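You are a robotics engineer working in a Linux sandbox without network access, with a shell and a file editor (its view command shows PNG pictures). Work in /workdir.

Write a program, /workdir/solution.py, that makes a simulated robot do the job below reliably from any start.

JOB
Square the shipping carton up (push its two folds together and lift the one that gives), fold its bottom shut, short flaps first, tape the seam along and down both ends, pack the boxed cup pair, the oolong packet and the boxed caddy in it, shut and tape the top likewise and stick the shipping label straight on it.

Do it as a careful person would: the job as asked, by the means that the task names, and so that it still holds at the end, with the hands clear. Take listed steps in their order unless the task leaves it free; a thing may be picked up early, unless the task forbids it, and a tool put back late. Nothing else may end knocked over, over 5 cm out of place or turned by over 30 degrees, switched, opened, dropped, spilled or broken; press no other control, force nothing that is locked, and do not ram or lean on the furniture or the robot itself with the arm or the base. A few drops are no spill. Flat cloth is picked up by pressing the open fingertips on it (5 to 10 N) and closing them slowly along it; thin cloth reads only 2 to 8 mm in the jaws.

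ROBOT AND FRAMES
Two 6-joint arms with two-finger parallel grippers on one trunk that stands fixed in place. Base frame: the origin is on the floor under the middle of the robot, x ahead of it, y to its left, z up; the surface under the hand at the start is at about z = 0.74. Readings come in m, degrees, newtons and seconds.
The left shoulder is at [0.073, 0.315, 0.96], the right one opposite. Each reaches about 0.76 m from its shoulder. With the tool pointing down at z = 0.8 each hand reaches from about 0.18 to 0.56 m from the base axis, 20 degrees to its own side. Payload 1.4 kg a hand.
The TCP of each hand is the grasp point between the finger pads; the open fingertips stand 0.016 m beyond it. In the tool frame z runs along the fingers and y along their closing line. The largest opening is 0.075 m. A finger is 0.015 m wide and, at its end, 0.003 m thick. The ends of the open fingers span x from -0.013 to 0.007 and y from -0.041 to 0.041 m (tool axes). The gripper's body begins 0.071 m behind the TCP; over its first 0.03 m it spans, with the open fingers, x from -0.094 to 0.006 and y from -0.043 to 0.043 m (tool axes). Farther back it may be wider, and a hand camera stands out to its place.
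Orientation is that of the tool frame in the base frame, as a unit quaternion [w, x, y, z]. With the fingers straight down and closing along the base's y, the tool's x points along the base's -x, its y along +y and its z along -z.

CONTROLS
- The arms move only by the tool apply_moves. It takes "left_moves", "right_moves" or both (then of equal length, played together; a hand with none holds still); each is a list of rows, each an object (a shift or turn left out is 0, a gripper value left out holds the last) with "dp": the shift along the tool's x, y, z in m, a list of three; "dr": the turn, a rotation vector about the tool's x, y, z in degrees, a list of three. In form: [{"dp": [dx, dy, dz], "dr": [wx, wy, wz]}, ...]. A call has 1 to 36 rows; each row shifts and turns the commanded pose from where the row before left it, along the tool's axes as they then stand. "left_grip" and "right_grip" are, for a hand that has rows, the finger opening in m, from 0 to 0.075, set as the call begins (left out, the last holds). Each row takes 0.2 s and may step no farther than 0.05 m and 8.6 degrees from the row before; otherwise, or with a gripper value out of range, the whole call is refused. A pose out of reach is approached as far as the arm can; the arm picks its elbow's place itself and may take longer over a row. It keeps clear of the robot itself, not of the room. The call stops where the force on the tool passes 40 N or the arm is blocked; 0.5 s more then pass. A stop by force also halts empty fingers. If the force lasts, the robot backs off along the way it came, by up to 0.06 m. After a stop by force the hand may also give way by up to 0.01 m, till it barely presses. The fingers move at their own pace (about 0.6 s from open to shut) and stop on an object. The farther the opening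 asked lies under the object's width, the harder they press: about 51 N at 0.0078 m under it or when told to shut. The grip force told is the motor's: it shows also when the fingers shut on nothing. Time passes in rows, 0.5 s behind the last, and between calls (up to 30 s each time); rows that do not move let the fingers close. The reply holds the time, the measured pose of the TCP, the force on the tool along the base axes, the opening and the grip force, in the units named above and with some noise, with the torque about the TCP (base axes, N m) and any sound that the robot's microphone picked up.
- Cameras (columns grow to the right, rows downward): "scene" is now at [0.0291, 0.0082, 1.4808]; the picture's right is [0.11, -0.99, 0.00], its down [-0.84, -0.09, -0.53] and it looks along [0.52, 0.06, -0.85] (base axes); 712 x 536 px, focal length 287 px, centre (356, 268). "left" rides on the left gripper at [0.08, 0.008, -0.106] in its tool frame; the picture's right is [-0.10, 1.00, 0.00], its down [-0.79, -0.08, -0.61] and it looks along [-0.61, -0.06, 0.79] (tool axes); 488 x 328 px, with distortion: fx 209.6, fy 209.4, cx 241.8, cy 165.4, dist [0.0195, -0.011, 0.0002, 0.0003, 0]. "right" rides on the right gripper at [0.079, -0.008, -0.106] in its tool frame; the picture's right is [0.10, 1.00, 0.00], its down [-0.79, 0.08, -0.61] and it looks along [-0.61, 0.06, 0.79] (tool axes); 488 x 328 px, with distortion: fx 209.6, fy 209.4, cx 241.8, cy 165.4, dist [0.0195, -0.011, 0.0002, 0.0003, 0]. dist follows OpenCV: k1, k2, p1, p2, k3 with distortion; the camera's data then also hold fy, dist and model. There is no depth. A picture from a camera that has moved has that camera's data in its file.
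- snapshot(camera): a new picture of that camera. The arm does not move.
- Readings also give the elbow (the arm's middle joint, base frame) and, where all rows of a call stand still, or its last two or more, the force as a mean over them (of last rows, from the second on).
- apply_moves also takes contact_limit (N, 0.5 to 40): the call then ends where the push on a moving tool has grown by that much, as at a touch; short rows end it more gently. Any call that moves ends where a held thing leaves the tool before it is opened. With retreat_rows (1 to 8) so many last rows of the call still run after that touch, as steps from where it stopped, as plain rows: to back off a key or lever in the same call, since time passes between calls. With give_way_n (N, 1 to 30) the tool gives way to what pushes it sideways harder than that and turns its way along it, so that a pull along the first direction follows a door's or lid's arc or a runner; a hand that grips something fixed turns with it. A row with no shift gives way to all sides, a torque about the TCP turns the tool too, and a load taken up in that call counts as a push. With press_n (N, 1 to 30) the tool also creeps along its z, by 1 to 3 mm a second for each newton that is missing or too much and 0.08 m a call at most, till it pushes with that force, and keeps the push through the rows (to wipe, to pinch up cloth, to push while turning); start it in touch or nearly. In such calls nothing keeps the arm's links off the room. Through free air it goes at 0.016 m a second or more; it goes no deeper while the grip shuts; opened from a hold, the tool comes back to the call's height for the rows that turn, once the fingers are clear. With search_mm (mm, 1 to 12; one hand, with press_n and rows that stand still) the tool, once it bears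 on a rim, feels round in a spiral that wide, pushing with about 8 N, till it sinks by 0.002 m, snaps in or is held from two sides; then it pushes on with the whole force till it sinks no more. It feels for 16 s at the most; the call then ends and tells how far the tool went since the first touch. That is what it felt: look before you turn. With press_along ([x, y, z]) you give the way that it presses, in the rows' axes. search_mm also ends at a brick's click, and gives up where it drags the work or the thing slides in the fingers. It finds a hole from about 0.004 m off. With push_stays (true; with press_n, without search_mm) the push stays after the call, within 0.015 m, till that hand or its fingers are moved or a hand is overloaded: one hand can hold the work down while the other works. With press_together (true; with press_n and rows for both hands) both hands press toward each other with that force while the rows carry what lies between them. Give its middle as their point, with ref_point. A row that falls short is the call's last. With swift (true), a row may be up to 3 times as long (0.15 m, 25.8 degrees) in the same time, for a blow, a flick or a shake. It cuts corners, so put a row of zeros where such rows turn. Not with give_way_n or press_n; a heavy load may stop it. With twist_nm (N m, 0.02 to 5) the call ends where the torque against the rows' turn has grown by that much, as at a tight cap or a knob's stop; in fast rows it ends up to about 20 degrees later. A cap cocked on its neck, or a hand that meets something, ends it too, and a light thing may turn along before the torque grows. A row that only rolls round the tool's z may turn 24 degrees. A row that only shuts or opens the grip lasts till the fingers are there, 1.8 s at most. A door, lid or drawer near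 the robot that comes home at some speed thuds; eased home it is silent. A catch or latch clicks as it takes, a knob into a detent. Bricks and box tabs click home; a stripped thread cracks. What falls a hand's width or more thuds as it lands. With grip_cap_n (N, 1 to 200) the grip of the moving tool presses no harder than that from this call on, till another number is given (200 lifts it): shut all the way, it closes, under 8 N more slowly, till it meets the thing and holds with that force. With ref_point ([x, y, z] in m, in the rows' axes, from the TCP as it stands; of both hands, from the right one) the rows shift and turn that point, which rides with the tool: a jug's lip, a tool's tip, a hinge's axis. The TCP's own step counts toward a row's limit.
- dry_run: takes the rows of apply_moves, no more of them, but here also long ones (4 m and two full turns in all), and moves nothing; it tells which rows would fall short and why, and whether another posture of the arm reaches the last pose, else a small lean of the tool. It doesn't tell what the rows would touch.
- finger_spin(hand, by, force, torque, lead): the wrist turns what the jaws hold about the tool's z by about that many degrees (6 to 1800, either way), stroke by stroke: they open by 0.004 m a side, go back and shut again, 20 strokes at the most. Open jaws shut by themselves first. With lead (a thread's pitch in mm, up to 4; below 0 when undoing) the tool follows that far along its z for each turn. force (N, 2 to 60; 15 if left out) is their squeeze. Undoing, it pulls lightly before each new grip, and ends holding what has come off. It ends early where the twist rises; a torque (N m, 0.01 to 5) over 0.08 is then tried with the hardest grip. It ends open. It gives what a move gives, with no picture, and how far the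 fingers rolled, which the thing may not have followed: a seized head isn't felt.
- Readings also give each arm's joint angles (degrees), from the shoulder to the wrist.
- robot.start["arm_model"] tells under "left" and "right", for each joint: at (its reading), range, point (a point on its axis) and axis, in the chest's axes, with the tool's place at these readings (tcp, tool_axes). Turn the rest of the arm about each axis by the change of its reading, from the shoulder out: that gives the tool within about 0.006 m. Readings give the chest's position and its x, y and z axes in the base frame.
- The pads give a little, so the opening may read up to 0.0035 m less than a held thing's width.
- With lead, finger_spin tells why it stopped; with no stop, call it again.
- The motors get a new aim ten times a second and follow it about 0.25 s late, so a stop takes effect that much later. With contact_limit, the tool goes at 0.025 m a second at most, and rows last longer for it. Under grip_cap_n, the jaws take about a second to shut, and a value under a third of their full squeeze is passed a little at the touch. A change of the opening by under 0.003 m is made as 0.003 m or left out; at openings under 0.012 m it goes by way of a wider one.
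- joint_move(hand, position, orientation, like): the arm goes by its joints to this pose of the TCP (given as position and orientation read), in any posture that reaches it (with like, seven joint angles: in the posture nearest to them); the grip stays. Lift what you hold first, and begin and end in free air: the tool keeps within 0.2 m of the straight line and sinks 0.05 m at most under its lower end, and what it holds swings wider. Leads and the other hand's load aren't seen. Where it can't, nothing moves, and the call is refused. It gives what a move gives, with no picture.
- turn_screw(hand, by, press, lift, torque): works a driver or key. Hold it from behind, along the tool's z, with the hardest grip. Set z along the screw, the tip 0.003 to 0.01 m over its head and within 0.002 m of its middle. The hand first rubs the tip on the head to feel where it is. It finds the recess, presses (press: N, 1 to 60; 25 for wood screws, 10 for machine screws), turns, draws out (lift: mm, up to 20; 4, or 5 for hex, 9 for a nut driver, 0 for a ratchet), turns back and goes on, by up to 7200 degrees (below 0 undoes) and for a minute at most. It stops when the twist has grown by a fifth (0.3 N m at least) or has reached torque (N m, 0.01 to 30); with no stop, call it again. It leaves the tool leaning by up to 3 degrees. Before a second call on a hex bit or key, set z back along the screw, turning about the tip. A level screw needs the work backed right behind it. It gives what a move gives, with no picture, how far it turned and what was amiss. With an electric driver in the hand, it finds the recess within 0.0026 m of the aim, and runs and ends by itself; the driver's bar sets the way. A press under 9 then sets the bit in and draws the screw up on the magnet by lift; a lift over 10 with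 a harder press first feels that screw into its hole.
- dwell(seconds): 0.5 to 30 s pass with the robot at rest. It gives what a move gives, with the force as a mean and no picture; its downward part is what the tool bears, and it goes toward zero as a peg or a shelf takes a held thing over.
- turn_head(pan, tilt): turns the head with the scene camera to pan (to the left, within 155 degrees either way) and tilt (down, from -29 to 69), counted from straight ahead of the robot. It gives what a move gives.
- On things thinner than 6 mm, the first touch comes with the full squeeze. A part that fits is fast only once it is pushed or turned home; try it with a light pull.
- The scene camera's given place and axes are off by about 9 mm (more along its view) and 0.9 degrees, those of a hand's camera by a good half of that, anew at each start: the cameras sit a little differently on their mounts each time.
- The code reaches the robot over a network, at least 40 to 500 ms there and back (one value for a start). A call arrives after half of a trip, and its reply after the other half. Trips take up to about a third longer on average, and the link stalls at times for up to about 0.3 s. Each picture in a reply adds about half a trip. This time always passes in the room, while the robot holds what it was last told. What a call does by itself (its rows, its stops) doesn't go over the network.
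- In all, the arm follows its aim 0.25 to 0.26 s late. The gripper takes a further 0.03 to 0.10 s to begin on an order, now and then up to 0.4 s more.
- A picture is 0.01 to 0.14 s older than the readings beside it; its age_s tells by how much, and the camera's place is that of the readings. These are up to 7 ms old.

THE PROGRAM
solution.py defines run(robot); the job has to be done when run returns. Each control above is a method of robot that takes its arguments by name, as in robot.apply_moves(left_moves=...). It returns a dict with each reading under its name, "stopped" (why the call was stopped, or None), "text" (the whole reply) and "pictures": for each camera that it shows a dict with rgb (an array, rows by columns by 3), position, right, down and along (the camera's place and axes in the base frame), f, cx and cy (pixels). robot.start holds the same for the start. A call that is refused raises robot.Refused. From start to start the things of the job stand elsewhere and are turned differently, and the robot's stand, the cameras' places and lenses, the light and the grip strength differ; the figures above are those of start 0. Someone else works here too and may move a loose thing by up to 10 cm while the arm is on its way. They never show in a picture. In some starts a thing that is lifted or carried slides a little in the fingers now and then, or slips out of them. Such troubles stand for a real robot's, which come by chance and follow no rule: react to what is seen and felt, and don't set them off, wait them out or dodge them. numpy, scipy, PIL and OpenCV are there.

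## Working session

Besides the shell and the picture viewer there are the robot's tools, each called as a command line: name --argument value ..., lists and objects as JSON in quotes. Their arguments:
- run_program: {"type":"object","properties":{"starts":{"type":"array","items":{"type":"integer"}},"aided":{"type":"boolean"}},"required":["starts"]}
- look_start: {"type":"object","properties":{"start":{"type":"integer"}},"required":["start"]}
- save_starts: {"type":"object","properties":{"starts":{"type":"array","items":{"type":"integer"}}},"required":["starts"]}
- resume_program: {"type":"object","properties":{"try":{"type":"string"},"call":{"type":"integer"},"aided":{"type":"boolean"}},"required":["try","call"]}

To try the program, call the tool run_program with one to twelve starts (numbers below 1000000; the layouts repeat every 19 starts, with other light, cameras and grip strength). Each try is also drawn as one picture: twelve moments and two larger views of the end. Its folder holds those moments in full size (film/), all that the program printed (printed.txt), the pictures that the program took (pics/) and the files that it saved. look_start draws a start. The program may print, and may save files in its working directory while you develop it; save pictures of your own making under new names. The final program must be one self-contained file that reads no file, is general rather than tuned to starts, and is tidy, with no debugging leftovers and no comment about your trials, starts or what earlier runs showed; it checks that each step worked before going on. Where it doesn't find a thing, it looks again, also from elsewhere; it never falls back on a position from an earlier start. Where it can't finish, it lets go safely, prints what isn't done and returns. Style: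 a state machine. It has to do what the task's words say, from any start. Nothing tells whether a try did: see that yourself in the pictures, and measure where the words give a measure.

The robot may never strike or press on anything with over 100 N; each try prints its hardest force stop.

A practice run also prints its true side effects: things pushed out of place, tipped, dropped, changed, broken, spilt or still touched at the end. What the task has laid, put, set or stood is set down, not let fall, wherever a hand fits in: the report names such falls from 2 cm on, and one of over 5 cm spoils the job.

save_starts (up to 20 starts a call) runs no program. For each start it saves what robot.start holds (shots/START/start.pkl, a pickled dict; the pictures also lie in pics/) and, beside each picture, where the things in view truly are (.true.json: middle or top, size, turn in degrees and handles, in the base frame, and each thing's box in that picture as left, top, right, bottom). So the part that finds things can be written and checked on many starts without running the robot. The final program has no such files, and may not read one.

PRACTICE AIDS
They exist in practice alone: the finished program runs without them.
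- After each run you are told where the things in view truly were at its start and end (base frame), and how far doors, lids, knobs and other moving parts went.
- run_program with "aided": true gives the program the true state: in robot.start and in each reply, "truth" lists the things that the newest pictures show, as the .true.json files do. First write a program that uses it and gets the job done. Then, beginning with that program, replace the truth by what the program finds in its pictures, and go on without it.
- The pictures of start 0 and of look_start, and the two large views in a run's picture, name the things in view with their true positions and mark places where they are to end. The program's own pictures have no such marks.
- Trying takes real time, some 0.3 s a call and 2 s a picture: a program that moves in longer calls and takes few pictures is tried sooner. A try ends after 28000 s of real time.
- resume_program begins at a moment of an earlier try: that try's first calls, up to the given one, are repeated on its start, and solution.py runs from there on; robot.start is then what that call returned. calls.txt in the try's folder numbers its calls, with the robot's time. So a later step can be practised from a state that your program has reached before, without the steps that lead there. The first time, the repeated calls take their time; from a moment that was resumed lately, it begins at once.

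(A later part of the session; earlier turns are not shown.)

View /workdir/tmp/all.png

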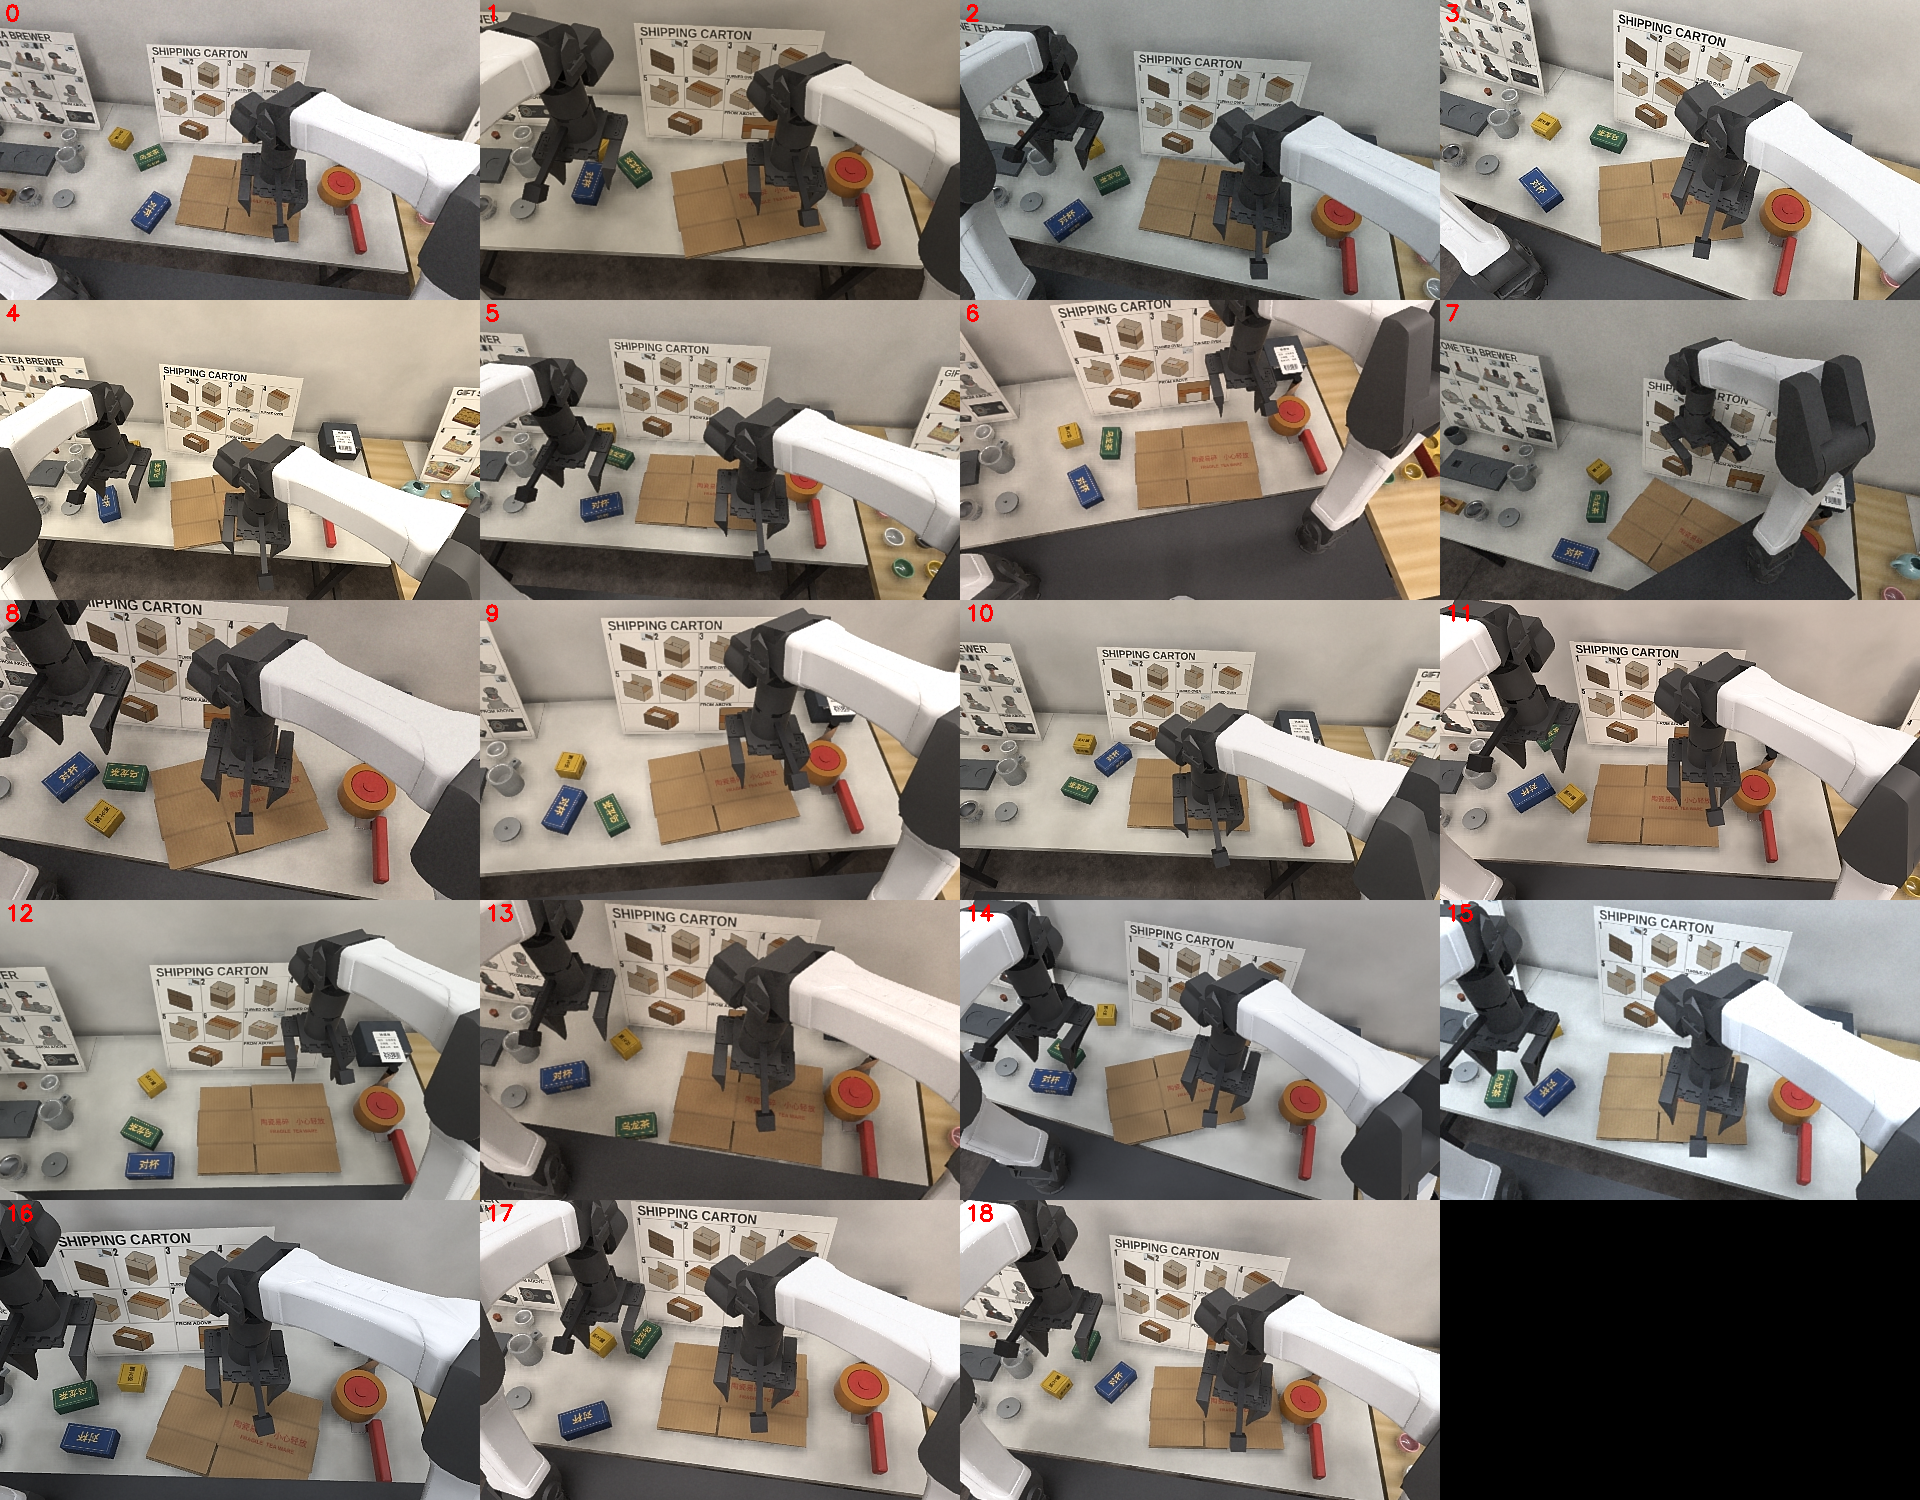

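```bash
cd /workdir; cat > kin.py <<'EOF'
import pickle, numpy as np
from scipy.spatial.transform import Rotation as Rot
np.set_printoptions(precision=4, suppress=True, linewidth=160)
def zero_model(m):
    at=np.radians(m['at']); P=np.array(m['point'],float); A=np.array(m['axis'],float)
    tcp=np.array(m['tcp']); T=np.array(m['tool_axes']).T
    for i in range(6,-1,-1):
        if np.linalg.norm(A[i])<.5: continue
        R=Rot.from_rotvec(-at[i]*A[i]/np.linalg.norm(A[i])).as_matrix()
        for j in range(i+1,7):
            P[j]=P[i]+R@(P[j]-P[i]); A[j]=R@A[j]
        tcp=P[i]+R@(tcp-P[i]); T=R@T
    return P,A,tcp,T
if __name__=='__main__':
    for s in (0,7):
        st=pickle.load(open(f'shots/{s}/start.pkl','rb'))
        for h in ('left','right'):
            P,A,tcp,T=zero_model(st['arm_model'][h]); print(s,h); print(np.hstack([P,A])); print(tcp); print(T)
    for s in range(19):
        st=pickle.load(open(f'shots/{s}/start.pkl','rb'))
        print(s,st['left_position'],st['left_orientation'],st['right_position'],st['right_orientation'],st['head pan, tilt'],st['chest position'])
EOF
python3 kin.py
```

```text
0 left
[[ 0.06    0.3    -0.0409  0.      0.     -1.    ]
 [ 0.0801  0.3     0.     -0.0001  1.      0.    ]
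 [ 0.0801  0.3     0.      0.      0.      0.    ]
 [ 0.08    0.3     0.2639 -0.0001  1.      0.    ]
 [ 0.02    0.3     0.5089 -0.0001  1.      0.    ]
 [-0.0196  0.3     0.5829 -1.     -0.0001  0.0001]
 [ 0.02    0.2647  0.5829 -0.0001  1.     -0.    ]]
[0.0641 0.1337 0.5829]
[[ 1.      0.0001  0.0001]
 [ 0.0001  0.     -1.    ]
 [-0.0001  1.      0.    ]]
0 right
[[ 0.06   -0.3    -0.0409  0.      0.      1.    ]
 [ 0.08   -0.3    -0.      0.      1.      0.    ]
 [ 0.08   -0.3    -0.      0.      0.      0.    ]
 [ 0.08   -0.3     0.264   0.      1.      0.    ]
 [ 0.0201 -0.3     0.5091  0.      1.     -0.    ]
 [-0.0194 -0.3     0.583   1.     -0.     -0.0001]
 [ 0.0201 -0.2647  0.583  -0.      1.     -0.    ]]
[ 0.0641 -0.1337  0.5829]
[[ 1.     -0.0002 -0.    ]
 [ 0.      0.      1.    ]
 [-0.0002 -1.     -0.    ]]
7 left
[[ 0.06    0.3    -0.0409  0.      0.     -1.    ]
 [ 0.08    0.3     0.     -0.      1.      0.    ]
 [ 0.08    0.3     0.      0.      0.      0.    ]
 [ 0.08    0.3     0.264  -0.      1.     -0.    ]
 [ 0.02    0.3     0.509  -0.      1.     -0.    ]
 [-0.0195  0.3     0.5829 -1.     -0.     -0.0001]
 [ 0.02    0.2647  0.583   0.      1.     -0.    ]]
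[0.064  0.1337 0.583 ]
[[ 1.     -0.0001 -0.    ]
 [ 0.     -0.0001 -1.    ]
 [ 0.0001  1.      0.    ]]
7 right
[[ 0.06   -0.3    -0.0409  0.      0.      1.    ]
 [ 0.08   -0.2999  0.     -0.0001  1.      0.    ]
 [ 0.08   -0.2999  0.      0.      0.      0.    ]
 [ 0.08   -0.3     0.264  -0.0001  1.      0.    ]
 [ 0.0201 -0.3     0.509  -0.0001  1.     -0.    ]
 [-0.0195 -0.3     0.583   1.      0.0001  0.0001]
 [ 0.0201 -0.2647  0.5829 -0.0001  1.      0.0001]]
[ 0.064  -0.1338  0.583 ]
[[ 1.      0.     -0.0001]
 [ 0.0001  0.0001  1.    ]
 [ 0.     -1.      0.0001]]
0 [0.2606, 0.5832, 0.9534] [0.0, -0.008, 1.0, 0.009] [0.2693, -0.0495, 0.9536] [0.005, -0.008, 1.0, -0.004] [6.2, 58.2] [0.0001, -0.0, 0.9599]
1 [0.3285, 0.2196, 1.0012] [-0.001, 0.004, 1.0, 0.0] [0.3135, -0.1078, 0.9544] [-0.001, -0.007, 1.0, 0.008] [2.0, 57.9] [-0.0, -0.0, 0.9598]
2 [0.3665, 0.35, 0.9532] [0.003, 0.009, 1.0, 0.005] [0.2693, -0.0471, 0.9533] [0.004, -0.009, 1.0, -0.002] [11.6, 57.3] [-0.0001, 0.0001, 0.9599]
3 [0.1857, 0.6232, 0.9533] [-0.001, -0.008, 1.0, 0.01] [0.2706, 0.0172, 0.9544] [0.003, -0.011, 1.0, -0.001] [19.6, 60.4] [0.0, -0.0, 0.9599]
4 [0.3761, 0.2794, 0.9536] [0.002, 0.01, 1.0, 0.008] [0.2701, -0.0386, 0.9551] [0.007, -0.01, 1.0, 0.0] [4.8, 53.1] [0.0, -0.0, 0.9601]
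5 [0.3478, 0.2953, 0.9523] [-0.002, 0.011, 1.0, 0.001] [0.2681, -0.0558, 0.9529] [0.004, -0.007, 1.0, -0.004] [4.2, 55.3] [0.0, -0.0, 0.9599]
6 [0.2639, 0.4637, 0.9793] [-0.007, -0.008, 1.0, 0.004] [0.3438, -0.1909, 0.9535] [-0.001, -0.005, 1.0, 0.007] [-9.9, 68.8] [-0.0002, 0.0, 0.96]
7 [0.3144, 0.355, 0.9525] [-0.011, -0.006, 1.0, 0.001] [0.3061, -0.2991, 0.9522] [0.001, -0.009, 1.0, 0.003] [-29.0, 57.2] [-0.0001, 0.0001, 0.96]
8 [0.2884, 0.2721, 1.018] [0.003, 0.008, 1.0, 0.006] [0.2686, 0.0186, 0.9548] [-0.004, -0.009, 1.0, 0.006] [9.5, 61.8] [0.0001, 0.0, 0.96]
9 [0.2527, 0.4741, 0.9948] [-0.008, -0.006, 1.0, 0.004] [0.3045, -0.1342, 0.9747] [-0.004, -0.004, 1.0, 0.006] [-4.3, 58.7] [-0.0001, 0.0001, 0.9601]
10 [0.227, 0.5008, 1.0179] [-0.003, -0.007, 1.0, 0.004] [0.2703, -0.0299, 0.9554] [0.005, -0.01, 1.0, 0.001] [2.9, 56.2] [-0.0, 0.0001, 0.9598]
11 [0.3116, 0.2439, 1.0164] [0.003, 0.004, 1.0, -0.003] [0.2702, -0.0469, 0.9815] [0.006, -0.007, 1.0, -0.002] [3.6, 58.9] [0.0001, -0.0001, 0.96]
12 [0.3225, 0.5252, 0.954] [0.003, -0.008, 1.0, 0.008] [0.3556, -0.169, 0.9539] [0.0, -0.005, 1.0, 0.008] [-0.8, 58.1] [0.0001, -0.0001, 0.9601]
13 [0.3193, 0.2975, 0.9535] [0.001, 0.011, 1.0, -0.006] [0.2677, -0.0327, 0.9557] [-0.002, -0.008, 1.0, -0.009] [10.0, 64.5] [-0.0001, -0.0002, 0.9599]
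14 [0.241, 0.3545, 0.9899] [-0.002, 0.01, 1.0, -0.002] [0.2682, 0.0369, 0.954] [0.003, -0.011, 1.0, 0.001] [17.4, 60.3] [0.0001, 0.0, 0.9598]
15 [0.2625, 0.3537, 0.9757] [-0.001, 0.012, 1.0, 0.006] [0.2672, 0.0295, 0.9541] [-0.005, -0.011, 1.0, 0.006] [15.2, 58.5] [-0.0001, -0.0001, 0.9601]
16 [0.2886, 0.2711, 0.993] [0.003, 0.003, 1.0, -0.001] [0.272, -0.0297, 0.9536] [0.005, -0.008, 1.0, -0.002] [1.4, 61.8] [-0.0, 0.0001, 0.96]
17 [0.3453, 0.2524, 0.953] [0.004, 0.004, 1.0, 0.001] [0.2723, -0.02, 0.9538] [0.005, -0.009, 1.0, -0.001] [8.6, 61.8] [0.0, 0.0001, 0.9601]
18 [0.3267, 0.2877, 1.0047] [0.001, 0.003, 1.0, 0.002] [0.2712, -0.0402, 0.9531] [0.006, -0.01, 1.0, -0.004] [8.6, 60.2] [-0.0, -0.0001, 0.9601]
```

```bash
cd /workdir; cat > lib0.py <<'EOF'
import math, json, pickle
import numpy as np
import cv2
from scipy.spatial.transform import Rotation as Rot
np.set_printoptions(precision=4, suppress=True, linewidth=170)
A=np.array
def Rx(d): return Rot.from_euler('x',d,degrees=True).as_matrix()
def Ry(d): return Rot.from_euler('y',d,degrees=True).as_matrix()
def Rz(d): return Rot.from_euler('z',d,degrees=True).as_matrix()
def unit(v):
    v=np.asarray(v,float); return v/np.linalg.norm(v)
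def q2R(q): return Rot.from_quat([q[1],q[2],q[3],q[0]]).as_matrix()
def R2q(R):
    q=Rot.from_matrix(R).as_quat(); return [float(q[3]),float(q[0]),float(q[1]),float(q[2])]
def rvec(R): return Rot.from_matrix(R).as_rotvec(degrees=True)
def rmat(v): return Rot.from_rotvec(v,degrees=True).as_matrix()
DOWN=np.diag([-1.,1,-1])
SIDE={'left':1,'right':-1}
LIM=A([[-148,173],[-88,118],[2,175],[-88,88],[2,178],[-118,118]],float)
def fk(h,q,full=False):
    s=SIDE[h]
    R=Rz(-s*q[0]); p=A([.06,.3*s,.96])+R@[.02,0,0]; pts=[p]
    R=R@Ry(q[1]); p=p+R@[0,0,.264]; pts.append(p)
    R=R@Ry(q[2]); p=p+R@[-.06,0,.245]; pts.append(p)
    R=R@Ry(q[3]); p=p+R@[0,0,.074]; pts.append(p)
    R=R@Rx(-s*q[4])@Ry(q[5])@Rx(90*s)
    p=p+R@[.044,0,.1663]; pts.append(p)
    return (p,R,pts) if full else (p,R)
def ik(h,p,R):
    s=SIDE[h]
    w=np.asarray(p)-R@[.044,0,.1663]-[.06,.3*s,.96]
    az=math.degrees(math.atan2(w[1],w[0]))
    M=Rz(-az)@R@Rx(-90*s)
    b=math.degrees(math.acos(np.clip(M[1,1],-1,1)))
    sg=-s
    a=math.degrees(math.atan2(sg*M[0,1],sg*M[2,1])); c=math.degrees(math.atan2(sg*M[1,0],-sg*M[1,2]))
    if a<-60: a+=360
    r=math.hypot(w[0],w[1])-.02-.074*math.sin(math.radians(a)); z=w[2]-.074*math.cos(math.radians(a))
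    l1,l2=.264,math.hypot(.06,.245); d=math.hypot(r,z)
    ce=(d*d-l1*l1-l2*l2)/(2*l1*l2)
    e=math.acos(np.clip(ce,-1,1))
    q2=math.degrees(math.atan2(r,z)-math.atan2(l2*math.sin(e),l1+l2*math.cos(e)))
    q3=math.degrees(e+math.atan2(.06,.245))
    q=A([-s*az,q2,q3,a-q2-q3,b,c])
    m=min((q-LIM[:,0]).min(),(LIM[:,1]-q).min(),(l1+l2-d)*1000)
    return q,m
def look_R(h,along,up=(0,0,1)):
    s=SIDE[h]
    Ct=A([[-.1*s,1,0],[-.79,-.08*s,-.61],[-.61,-.06*s,.79]]).T
    u,_,vt=np.linalg.svd(Ct); Ct=u@vt
    z=unit(along); x=unit(np.cross(z,up)); y=np.cross(z,x)
    return np.column_stack([x,y,z])@Ct.T
def look_pose(h,eye,target,up=None):
    d=A(target,float)-eye
    R=look_R(h,d,(0,0,-1) if up is None else up)
    return A(eye)-R@[.08,.008*SIDE[h],-.106],R
EOF
cat > t.py <<'EOF'
from lib0 import *
for s in (0,7):
    st=pickle.load(open(f'shots/{s}/start.pkl','rb'))
    for h in ('left','right'):
        q=np.delete(st[h+'_joint angles'],2); p,R=fk(h,q)
        print(p-st[h+'_position'], rvec(R@q2R(st[h+'_orientation']).T), ik(h,p,R),q)
for eye,t in [((.38,-.0,.98),(.66,0,.88)),((.45,-.1,.96),(.66,-.1,.9)),((.45,.1,.96),(.66,.1,.9)),((.3,-.28,.95),(.48,-.28,.76)),((.45,-.35,.98),(.62,-.35,.8))]:
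    p,R=look_pose('right',A(eye),t); print(p,ik('right',p,R))
EOF
python3 t.py; python3 -c "
import cv2
im=cv2.imread('shots/6/pics/000_scene.png')[80:300,200:520]
cv2.imwrite('tmp/a.png',cv2.resize(im,None,fx=4,fy=4,interpolation=cv2.INTER_CUBIC))"
```

```text
[ 0.0002 -0.0002  0.0002] [ 0.0318 -0.0064 -0.0119] (array([-48.9,  22.1,  84.1,  73. ,  90.7, -48. ]), np.float64(15.0)) [-48.9  22.1  84.1  73.   90.7 -48. ]
[ 0.0002 -0.0001 -0.0003] [-0.0399 -0.0608 -0.0174] (array([45.1, 18.7, 88.7, 72.5, 90.8, 44.2]), np.float64(15.5)) [45.1 18.7 88.7 72.5 90.8 44.2]
[ 0.0002 -0.0003  0.0003] [-0.0284 -0.0267 -0.0904] (array([-10.3,   8.3, 102.1,  70.8,  90.3,  -9.7]), np.float64(17.19999999999996)) [-10.3   8.3 102.1  70.8  90.3  -9.7]
[-0.     -0.0002 -0.0002] [-0.0444  0.0128 -0.131 ] (array([  0.1,   4.2, 106.6,  69.1,  89.7,  -0.8]), np.float64(18.899999999999977)) [  0.1   4.2 106.6  69.1  89.7  -0.8]
[0.5049 0.0001 0.9342] (array([ 37.0183,  44.6138,  55.574 ,  52.6712, 108.9352,  38.1122]), 33.96925782688576)
[ 0.5776 -0.0999  0.9224] (array([ 23.2956,  43.265 ,  62.4864,  40.1455, 103.5302,  24.8307]), 45.945290259866766)
[0.5776 0.1001 0.9224] (array([ 41.0529,  71.1166,  13.7608,  66.0381, 112.8965,  40.7412]), -61.17325335593748)
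[ 0.3907 -0.2799  0.8526] (array([  2.4938,  22.7514, 106.193 ,  45.277 ,  90.2113,   8.1968]), np.float64(42.72299036608679))
[ 0.5405 -0.3499  0.8825] (array([-6.1208, 62.9883, 30.2515, 81.1029, 89.3542, -0.3751]), 5.333556971788722)
```

View /workdir/tmp/a.png

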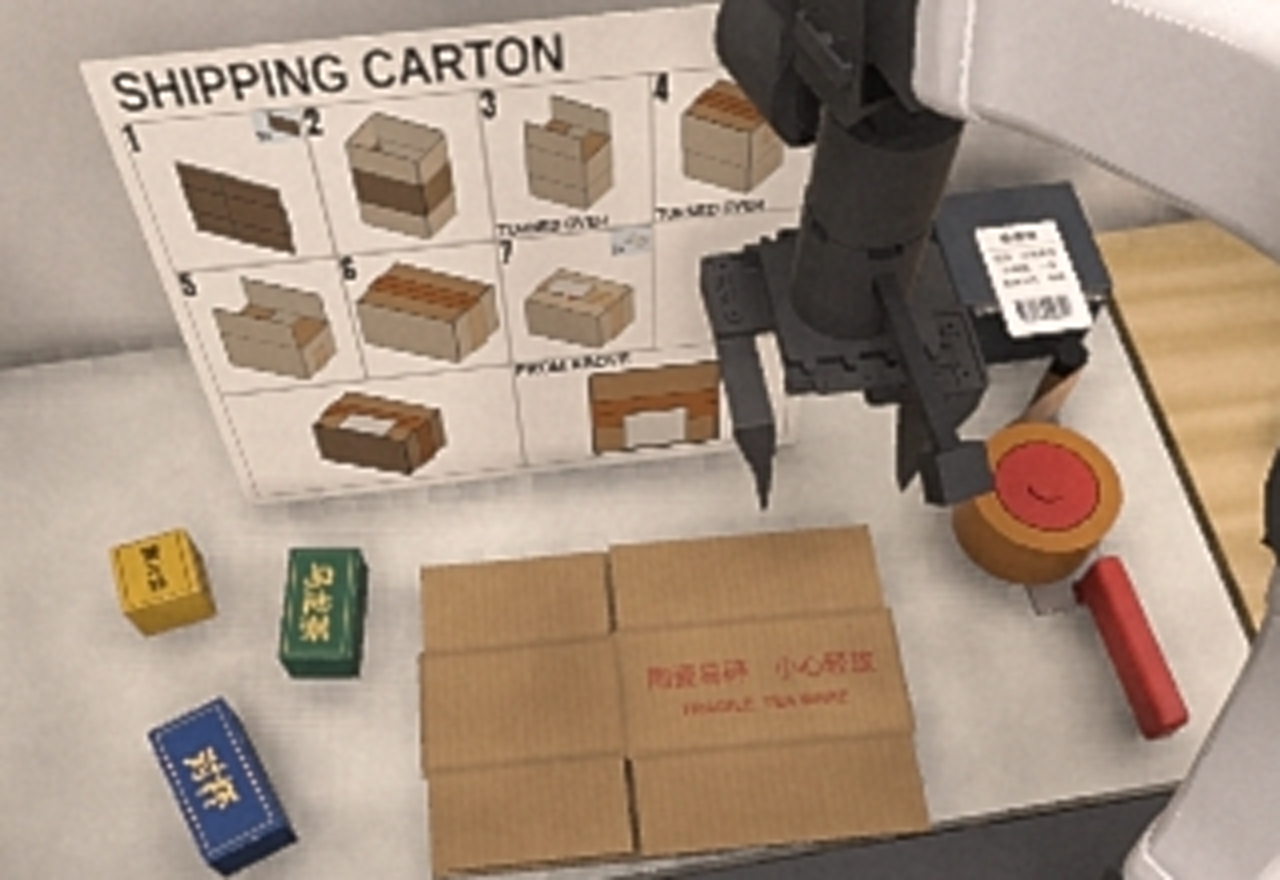

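```bash
cd /workdir; cat > lib1.py <<'EOF'
HANDS=('left','right')
class Bot:
    def __init__(s,robot):
        s.r=robot; s.last=robot.start; s.truth={}; s.note(robot.start)
        s.cmd={h:s.pose(h) for h in HANDS}; s.log=[]
    def note(s,r):
        s.last={**s.last,**r}
        for t in r.get('truth',[]) or []: s.truth[t['name']]=t
        return r
    def pose(s,h): return A(s.last[h+'_position']),q2R(s.last[h+'_orientation'])
    def force(s,h): return A(s.last[h+'_ft_force'])
    def q(s,h): return np.delete(s.last[h+'_joint angles'],2)
    def interp(s,a,b,n):
        v=rvec(a[1].T@b[1])
        return [(a[0]+(b[0]-a[0])*k/n,a[1]@rmat(v*k/n)) for k in range(1,n+1)]
    def nsteps(s,a,b,step,turn):
        return max(1,int(math.ceil(max(np.linalg.norm(b[0]-a[0])/step,np.linalg.norm(rvec(a[1].T@b[1]))/turn))))
    def play(s,paths,grip=None,**kw):
        n=max(len(p) for p in paths.values())
        for i in range(0,n,36):
            args=dict(kw)
            for h,path in paths.items():
                rows=[]; p0,R0=s.cmd[h]
                for p,R in path[i:i+36]:
                    rows.append({'dp':[float(x) for x in R0.T@(p-p0)],'dr':[float(x) for x in rvec(R0.T@R)]}); p0,R0=p,R
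                args[h+'_moves']=rows; s.cmd[h]=(p0,R0)
                if grip and h in grip: args[h+'_grip']=grip[h]
            r=s.note(s.r.apply_moves(**args))
            if r['stopped']:
                print('STOP',r['stopped'])
                for h in paths: s.cmd[h]=s.pose(h)
                break
        return r
    def go(s,step=.03,turn=7,grip=None,hold=0,kw={},**way):
        way={h:(w if isinstance(w,list) else [w]) for h,w in way.items()}
        cur={h:s.cmd[h] for h in way}; paths={h:[] for h in way}
        for k in range(max(len(w) for w in way.values())):
            tg={}
            for h,w in way.items():
                p,R=w[min(k,len(w)-1)]
                tg[h]=(cur[h][0] if p is None else A(p,float),cur[h][1] if R is None else R)
            n=max(s.nsteps(cur[h],tg[h],step,turn) for h in way)
            for h in way: paths[h]+=s.interp(cur[h],tg[h],n); cur[h]=tg[h]
        for h in way: paths[h]+=[cur[h]]*hold
        r=s.play(paths,grip,**kw)
        for h in way: s.show(h)
        return r
    def show(s,h):
        p,R=s.pose(h); c=s.cmd[h]
        print('t%.1f'%s.last['time'],h[0],p,'err',np.round((p-c[0])*1000,1),np.round(rvec(R@c[1].T),1),'F',s.force(h),'w',s.last[h+'_width'],'q',s.q(h))
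    def snap(s,cam,name=None):
        r=s.note(s.r.snapshot(camera=cam)); pic=r['pictures'][cam]
        if name:
            cv2.imwrite(name+'.png',pic['rgb'][:,:,::-1]); pickle.dump(r,open(name+'.pkl','wb'))
        return pic
    def dump(s,key='carton'):
        for n,t in s.truth.items():
            if key in n: print('   ',n,{k:v for k,v in t.items() if k not in('name','box','moves','shut_open')})
EOF
cat > mk.sh <<'EOF'
#!/bin/bash
cat lib0.py lib1.py "$@" > solution.py; python3 -m py_compile solution.py
EOF
chmod +x mk.sh
cat > e1.py <<'EOF'
def run(robot):
    b=Bot(robot)
    r=b.go(left=([.25,.45,1.0],DOWN),right=([.25,-.2,1.0],DOWN))
    print(r['text']); print(r.keys()); print(r['pictures'].keys())
    k=0
    for eye,t in [((.32,-.0,1.0),(.62,.05,.89)),((.40,-.02,.96),(.62,0.0,.90)),((.36,-.15,1.02),(.58,-.33,.8)),((.42,-.335,.98),(.56,-.335,.8)),((.25,-.28,1.0),(.40,-.28,.76)),((.32,-.28,.99),(.44,-.28,.76)),((.3,-.14,.93),(.45,-.3,.77)),((.3,-.45,.93),(.45,-.3,.77))]:
        p,R=look_pose('right',A(eye),t); print(ik('right',p,R))
        b.go(right=(p,R)); b.snap('right','v%d'%k); k+=1
    b.go(right=([.2,-.45,1.05],DOWN))
    b.snap('scene','s0')
    r=robot.turn_head(pan=-25,tilt=55); print(r['text']); b.snap('scene','s1')
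    b.dump('')
EOF
./mk.sh e1.py
```

```text
(no output)
```

run_program --starts '[17]' --aided true

```text
start 17: the program ran to its end; ended at 24 s after 21 calls; force stops 0; side effects: none; picture: runs/003_start17/film.png
truly, at the start (base frame, m): shipping carton middle [0.385, 0.075, 0.742], turned -90.0 degrees; boxed cup pair middle [0.258, 0.332, 0.759], turned 117.0 degrees; shipping carton inside top [0.343, 0.075, 0.813], turned -90.0 degrees; oolong packet middle [0.493, 0.249, 0.757], turned 159.0 degrees; boxed caddy middle [0.468, 0.356, 0.76], turned -118.0 degrees; shipping label middle [0.578, -0.335, 0.815], turned -90.0 degrees; shipping carton back bottom flap middle [0.301, -0.065, 0.751], turned to 0.0 degrees (shut 90.0, open 0.0); shipping carton front bottom flap middle [0.301, 0.075, 0.742], turned to 0.0 degrees (shut 90.0, open 0.0); shipping carton back wall middle [0.385, -0.065, 0.751], turned to 178.0 degrees (shut 90.0, open 0.0); shipping carton left bottom flap middle [0.305, 0.105, 0.748], turned to 0.0 degrees (shut 90.0, open 0.0); shipping carton left wall middle [0.385, 0.105, 0.748], turned to 2.0 degrees (shut 90.0, open 0.0); shipping carton left top flap middle [0.465, 0.105, 0.748], turned to 0.0 degrees (shut 90.0, open 0.0); shipping carton back top flap middle [0.469, -0.065, 0.751], turned to 0.0 degrees (shut 90.0, open 0.0); shipping carton front top flap middle [0.469, 0.075, 0.742], turned to 0.0 degrees (shut 90.0, open 0.0); millstone lid middle [0.295, 0.51, 0.752], turned 90.0 degrees; millstone bowl middle [0.425, 0.524, 0.771], turned -30.0 degrees
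truly, at the end (base frame, m): shipping carton middle [0.385, 0.075, 0.742], turned -90.0 degrees; boxed cup pair middle [0.258, 0.332, 0.759], turned 117.0 degrees; shipping carton inside top [0.343, 0.075, 0.813], turned -90.0 degrees; oolong packet middle [0.493, 0.249, 0.757], turned 159.0 degrees; boxed caddy middle [0.468, 0.356, 0.76], turned -118.0 degrees; shipping label middle [0.578, -0.335, 0.815], turned -90.0 degrees; millstone lid middle [0.295, 0.51, 0.752], turned 90.0 degrees; tasting cup middle [0.19, -0.5, 0.754], turned 90.0 degrees; tasting cup middle [0.27, -0.5, 0.754], turned 90.0 degrees; millstone bowl middle [0.425, 0.524, 0.771], turned -30.0 degrees; tasting cup middle [0.19, -0.58, 0.754], turned 90.0 degrees; tasting cup middle [0.35, -0.5, 0.754], turned 90.0 degrees; tasting cup middle [0.27, -0.58, 0.754], turned 90.0 degrees; tasting cup middle [0.35, -0.58, 0.754], turned 90.0 degrees; red tape gun middle [0.379, -0.29, 0.769], turned 0.0 degrees; little teapot middle [0.439, -0.544, 0.765], turned -82.0 degrees
truly, parts that move: shipping carton back bottom flap turns from 90 (shut) to 0 (open) degrees: 0 at the start, 0 to 0 on the way, 0 at the end; shipping carton front bottom flap turns from 90 (shut) to 0 (open) degrees: 0 at the start, 0 to 0 on the way, 0 at the end; shipping carton back wall turns from 90 (shut) to 0 (open) degrees: 178 at the start, 178 to 178 on the way, 178 at the end; shipping carton left bottom flap turns from 90 (shut) to 0 (open) degrees: 0 at the start, 0 to 0 on the way, 0 at the end; shipping carton left wall turns from 90 (shut) to 0 (open) degrees: 2 at the start, 2 to 2 on the way, 2 at the end; shipping carton left top flap turns from 90 (shut) to 0 (open) degrees: 0 at the start, 0 to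 0 on the way, 0 at the end; shipping carton back top flap turns from 90 (shut) to 0 (open) degrees: 0 at the start, 0 to 0 on the way, 0 at the end; shipping carton front top flap turns from 90 (shut) to 0 (open) degrees: 0 at the start, 0 to 0 on the way, 0 at the end
p {'centre': [0.469, -0.065, 0.751], 'handles': [[0.496, -0.065, 0.751]], 'axis': [0.0, 1.0, 0.0], 'pivot': [0.433, -0.065, 0.751], 'now': 0.0}
    shipping carton front top flap {'centre': [0.469, 0.075, 0.742], 'handles': [[0.496, 0.075, 0.742]], 'axis': [0.0, -1.0, 0.0], 'pivot': [0.433, 0.075, 0.742], 'now': 0.0}
    millstone lid {'centre': [0.295, 0.51, 0.752], 'size': [0.058, 0.058, 0.024], 'yaw': 90.0, 'tilt': 0, 'foot_top_z': [0.74, 0.764]}
    millstone bowl {'centre': [0.425, 0.524, 0.771], 'size': [0.083, 0.06, 0.062], 'yaw': -30.0, 'tilt': 0, 'foot_top_z': [0.74, 0.802]}
    red tape gun {'centre': [0.379, -0.29, 0.769], 'size': [0.307, 0.125, 0.058], 'yaw': 0.0, 'tilt': 0, 'foot_top_z': [0.74, 0.798], 'handles': [[0.285, -0.307, 0.769]]}
    brewer cup {'centre': [0.515, 0.58, 0.754], 'size': [0.048, 0.048, 0.028], 'yaw': 90.0, 'tilt': 0, 'foot_top_z': [0.74, 0.768]}
    brewer base {'centre': [0.415, 0.705, 0.749], 'size': [0.22, 0.1, 0.018], 'yaw': -90.0, 'tilt': 0, 'foot_top_z': [0.74, 0.758]}
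    carton leaflet {'centre': [0.625, 0.055, 0.886], 'size': [0.42, 0.131, 0.292], 'yaw': -90.0, 'tilt': 0, 'foot_top_z': [0.74, 1.032]}
    label feeder {'centre': [0.611, -0.335, 0.777], 'size': [0.12, 0.118, 0.075], 'yaw': -90.0, 'tilt': 0, 'foot_top_z': [0.74, 0.815]}
    tasting cup {'centre': [0.35, -0.58, 0.754], 'size': [0.048, 0.048, 0.028], 'yaw': 90.0, 'tilt': 0, 'foot_top_z': [0.74, 0.768]}
    little teapot {'centre': [0.439, -0.544, 0.765], 'size': [0.091, 0.063, 0.05], 'yaw': -82.0, 'tilt': 0, 'foot_top_z': [0.74, 0.79], 'handles': [[0.434, -0.504, 0.771]]}
    shipping carton right top flap {'centre': [0.465, -0.095, 0.744], 'handles': [[0.492, -0.095, 0.744]], 'axis': [0.0, -1.0, 0.03], 'pivot': [0.429, -0.095, 0.744], 'now': -0.0}
    shipping carton right bottom flap {'centre': [0.305, -0.095, 0.744], 'handles': [[0.278, -0.073, 0.743]], 'axis': [0.0, 1.0, -0.03], 'pivot': [0.341, -0.095, 0.744], 'now': -0.0}
    shipping carton right wall {'centre': [0.385, -0.095, 0.744], 'axis': [-1.0, 0.0, 0.0], 'pivot': [0.385, -0.025, 0.743], 'now': 2.0}
    lid knob {'centre': [0.515, 0.66, 0.75], 'size': [0.02, 0.02, 0.02], 'yaw': 90.0, 'tilt': 0, 'foot_top_z': [0.74, 0.76]}
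    infuser basket {'centre': [0.285, 0.6, 0.758], 'size': [0.057, 0.057, 0.037], 'yaw': 90.0, 'tilt': 0, 'foot_top_z': [0.74, 0.777]}
    crank handle {'centre': [0.285, 0.679, 0.77], 'size': [0.015, 0.015, 0.053], 'yaw': 90.0, 'tilt': 0, 'foot_top_z': [0.744, 0.797]}
```

```bash
cd /workdir; ls runs/003_start17 runs/003_start17/*/ | head -70; head -c 4500 runs/003_start17/printed.txt; cat runs/003_start17/calls.txt | head -5 | cut -c1-300
cat > grid.py <<'EOF'
import sys,cv2,numpy as np
# grid.py out cols scale files...
out,cols,sc=sys.argv[1],int(sys.argv[2]),float(sys.argv[3]); ims=[]
for f in sys.argv[4:]:
    crop=None
    if ':' in f: f,c=f.split(':'); crop=list(map(int,c.split(',')))
    im=cv2.imread(f)
    if crop: im=im[crop[1]:crop[3],crop[0]:crop[2]]
    im=cv2.resize(im,None,fx=sc,fy=sc,interpolation=cv2.INTER_CUBIC if sc>1 else cv2.INTER_AREA)
    cv2.putText(im,f.split('/')[-1][:-4],(3,14),0,.5,(0,255,255),1); ims.append(im)
H=max(i.shape[0] for i in ims);W=max(i.shape[1] for i in ims)
ims=[cv2.copyMakeBorder(i,0,H-i.shape[0],0,W-i.shape[1],0) for i in ims]
while len(ims)%cols: ims.append(ims[0]*0)
cv2.imwrite(out,np.vstack([np.hstack(ims[i:i+cols]) for i in range(0,len(ims),cols)]))
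EOF
```

```text
runs/003_start17:
calls.txt
film
film.png
pics
printed.txt
s0.pkl
s0.png
s1.pkl
s1.png
solution.py
v0.pkl
v0.png
v1.pkl
v1.png
v2.pkl
v2.png
v3.pkl
v3.png
v4.pkl
v4.png
v5.pkl
v5.png
v6.pkl
v6.png
v7.pkl
v7.png

runs/003_start17/film/:
00_0s.png
01_5s.png
02_5s.png
03_11s.png
04_16s.png
05_16s.png
06_23s.png
07_23s.png
08_23s.png
09_24s.png
10_24s.png
11_24s.png

runs/003_start17/pics/:
000_left.json
000_left.png
000_right.json
000_right.png
000_scene.json
000_scene.png
003_right.json
003_right.png
006_right.json
006_right.png
008_right.json
008_right.png
011_right.json
011_right.png
013_right.json
013_right.png
015_right.json
015_right.png
018_right.json
018_right.png
020_right.json
020_right.png
023_scene.json
023_scene.png
025_scene.json
025_scene.png
t2.2 l [0.2504 0.4491 0.9954] err [ 0.4 -0.9 -4.6] [0.3 0.6 1.8] F [-0.1 -0.1 -1.4] w 0.0749 q [-32.3   1.8  99.5  79.1  90.7 -30.5]
t2.2 r [ 0.2584 -0.1961  1.0005] err [8.4 3.9 0.5] [-0.3 -1.4 -1.3] F [2.2 0.5 1.3] w 0.0749 q [ 23.6  -2.8 102.4  79.3  90.8  24.7]
time: 2.2
left_position: [0.2504, 0.4491, 0.9954]
left_orientation: [-0.005, -0.016, 1.0, 0.003]
left_ft_force: [-0.1, -0.1, -1.4]
left_ft_torque: [-0.03, -0.06, 0.04]
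left_width: 0.0749
left_grip_force: 0.0
left_joint angles: [-32.3, 1.8, 0.0, 99.5, 79.1, 90.7, -30.5]
left_elbow: [0.0841, 0.315, 1.2239]
right_position: [0.2584, -0.1961, 1.0005]
right_orientation: [0.012, 0.011, 1.0, -0.003]
right_ft_force: [2.2, 0.5, 1.3]
right_ft_torque: [0.02, -0.04, -0.01]
right_width: 0.0749
right_grip_force: 0.0
right_joint angles: [23.6, -2.8, 0.0, 102.4, 79.3, 90.8, 24.7]
right_elbow: [0.066, -0.297, 1.2239]
left joints allow a turn about the tool's z of: [80.0, -160.0]
right joints allow a turn about the tool's z of: [100.0, -150.0]
chest position: [0.0, 0.0001, 0.9601]
chest axes: [[1.0, 0.0, 0.0], [0.0, 1.0, 0.0], [0.0, 0.0, 1.0]]
head pan, tilt: [8.6, 61.8]
dict_keys(['stopped', 'text', 'time', 'left_position', 'left_orientation', 'left_ft_force', 'left_ft_torque', 'left_width', 'left_grip_force', 'left_joint angles', 'left_elbow', 'right_position', 'right_orientation', 'right_ft_force', 'right_ft_torque', 'right_width', 'right_grip_force', 'right_joint angles', 'right_elbow', "left joints allow a turn about the tool's z of", "right joints allow a turn about the tool's z of", 'chest position', 'chest axes', 'head pan, tilt', 'truth', 'pictures'])
dict_keys([])
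(array([ 42.7935,  33.5044,  69.64  ,  48.859 , 107.1107,  34.7396]), np.float64(39.14102816066958))
t5.0 r [0.4364 0.0141 0.9558] err [-6.6 -6.5  2.1] [-0.7  1.4  0.8] F [-2.2 -1.9 -1.8] w 0.0749 q [ 42.5  32.5  70.3  50.4 106.2  34. ]
(array([ 34.9285,  42.5416,  63.4132,  40.7008, 107.3863,  30.1928]), np.float64(47.29920894220258))
t6.4 r [ 0.5169 -0.0113  0.9262] err [-10.7  -3.    2.2] [ 0.1  1.5 -0.1] F [-3.2 -3.3 -1.4] w 0.0749 q [ 35.1  40.9  65.1  42.  106.8  31. ]
(array([ 11.9492,  23.0715,  85.2865,  62.3535, 101.3039,  56.028 ]), np.float64(25.646498203862237))
t8.7 r [ 0.4498 -0.2185  0.9321] err [ 8.9 -2.4 -5.6] [-1.1 -0.7  1.2] F [ 3.5 -0.1 -0.2] w 0.0749 q [ 11.9  24.5  84.5  60.9 102.3  54.5]
(array([-4.6579, 53.8117, 50.2069, 75.7799, 89.9435,  1.0578]), np.float64(12.220095905962296))
t10.9 r [ 0.5018 -0.337   0.8826] err [ 1.  -2.1  8.3] [-0.9 -1.2 -0.9] F [-5.   1.  -1.3] w 0.0749 q [-4.7 52.3 50.9 75.3 90.7  1.9]
(array([  2.7895,  15.9425, 109.3216,  60.3915,  89.6849,   8.4916]), np.float64(27.608529448931975))
t13.0 r [ 0.3169 -0.2865  0.8852] err [-2.6 -6.6 -1.4] [-0.5  1.4  0.6] F [ 1.5 -0.3 -0.6] w 0.0749 q [  1.9  16.8 109.   61.2  90.3   7.1]
(array([ 2.2695, 33.7398, 88.3054, 68.0623, 89.5616,  7.95  ]), np.float64(19.937704093923386))
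t14.2 r [ 0.3833 -0.2843  0.8702] err [ 2.8 -4.4 -1.3] [-0.4 -2.2  0.4] F [-2.4 -1.8 -0.6] w 0.0749 q [ 1.9 32.4 90.1 65.5 90.2  7.3]
(array([ 15.0103,  14.3835, 117.7427,  40.026 , 104.238 ,  66.5863]), np.float64(47.97395735466094))
t16.5 r [ 0.367  -0.218   0.8465] err [-6.1 -0.1 -4.2] [0.5 2.6 2.5] F [2.  0.  0.8] w 0.0749 q [ 14.6  15.5 117.3  41.2 102.8  63.7]
(array([-14.1298,  16.2594, 115.7067,  40.0758,  76.8841, -52.5032]), np.float64(47.92423347547202))
t19.9 r [ 0.3752 -0.375   0.85  ] err [0.6 0.3 1. ] [-1.1 -1.  -2.4] F [-2.   0.7 -0.1] w 0.0749 q [-13.6  15.  117.1  38.1  78.2 -49.6]
t22.6 r [ 0.2165 -0.4453  1.0277] err [ 16.5   4.7 -22.3] [ 1.5 -1.3  3.8] F [-0.2 -0.3 -1.3] w 0.0749 q [-36.7  -4.9  98.1  86.7  88.1 -40.5]
time: 24.1
left_position: [0.2499, 0.4498, 0.9975]
left_orientation: [-0.005, -0.004, 1.0, 0.002]
left_ft_force: [-0.3, -0.7, -0.5]
left_ft_torque: [0.02, 0.0, 0.01]
left_width: 0.0749
left_grip_force: 0.0
left_joint angles: [-32.5, 1.7, 0.0, 99.0, 79.7, 90.4, -31.9]
left_elbow: [0.0829, 0.3151, 1.224]
right_position: [0.2154, -0.4451, 1.0282]
right_orientation: [0.008, -0.032, 0.999, 0.013]
right_ft_force: [0.9, 0.5, -1.6]
right_ft_torque: [-0.01, -0.04, 0.02]
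right_width: 0.0749
right_grip_force: 0.0
right_joint angles: [-36.7, -4.9, 0.0, 98.1, 87.0, 88.2, -40.4]
right_elbow: [0.0579, -0.2991, 1.2231]
chest position: [0.0, 0.0001, 0.9601]
chest axes: [[1.0, 0.0, 0.0], [0.0, 1.0, 0.0], [0.0, 0.0, 1.0]]
head pan, tilt: [-24.9, 55.0]
    shipping carton {'centre': [0.385, 0.075, 0.742], 'size': [0.2, 0.096,1 2.2 s apply_moves
2 5.0 s apply_moves
3 5.0 s snapshot
4 6.4 s apply_moves
5 6.5 s snapshot
```

```bash
cd /workdir; R=runs/003_start17; python3 grid.py tmp/a.png 2 2 $R/v0.png $R/v1.png $R/v2.png $R/v3.png;  python3 grid.py tmp/b.png 2 2 $R/v4.png $R/v5.png $R/v6.png $R/v7.png
```

```text
(no output)
```

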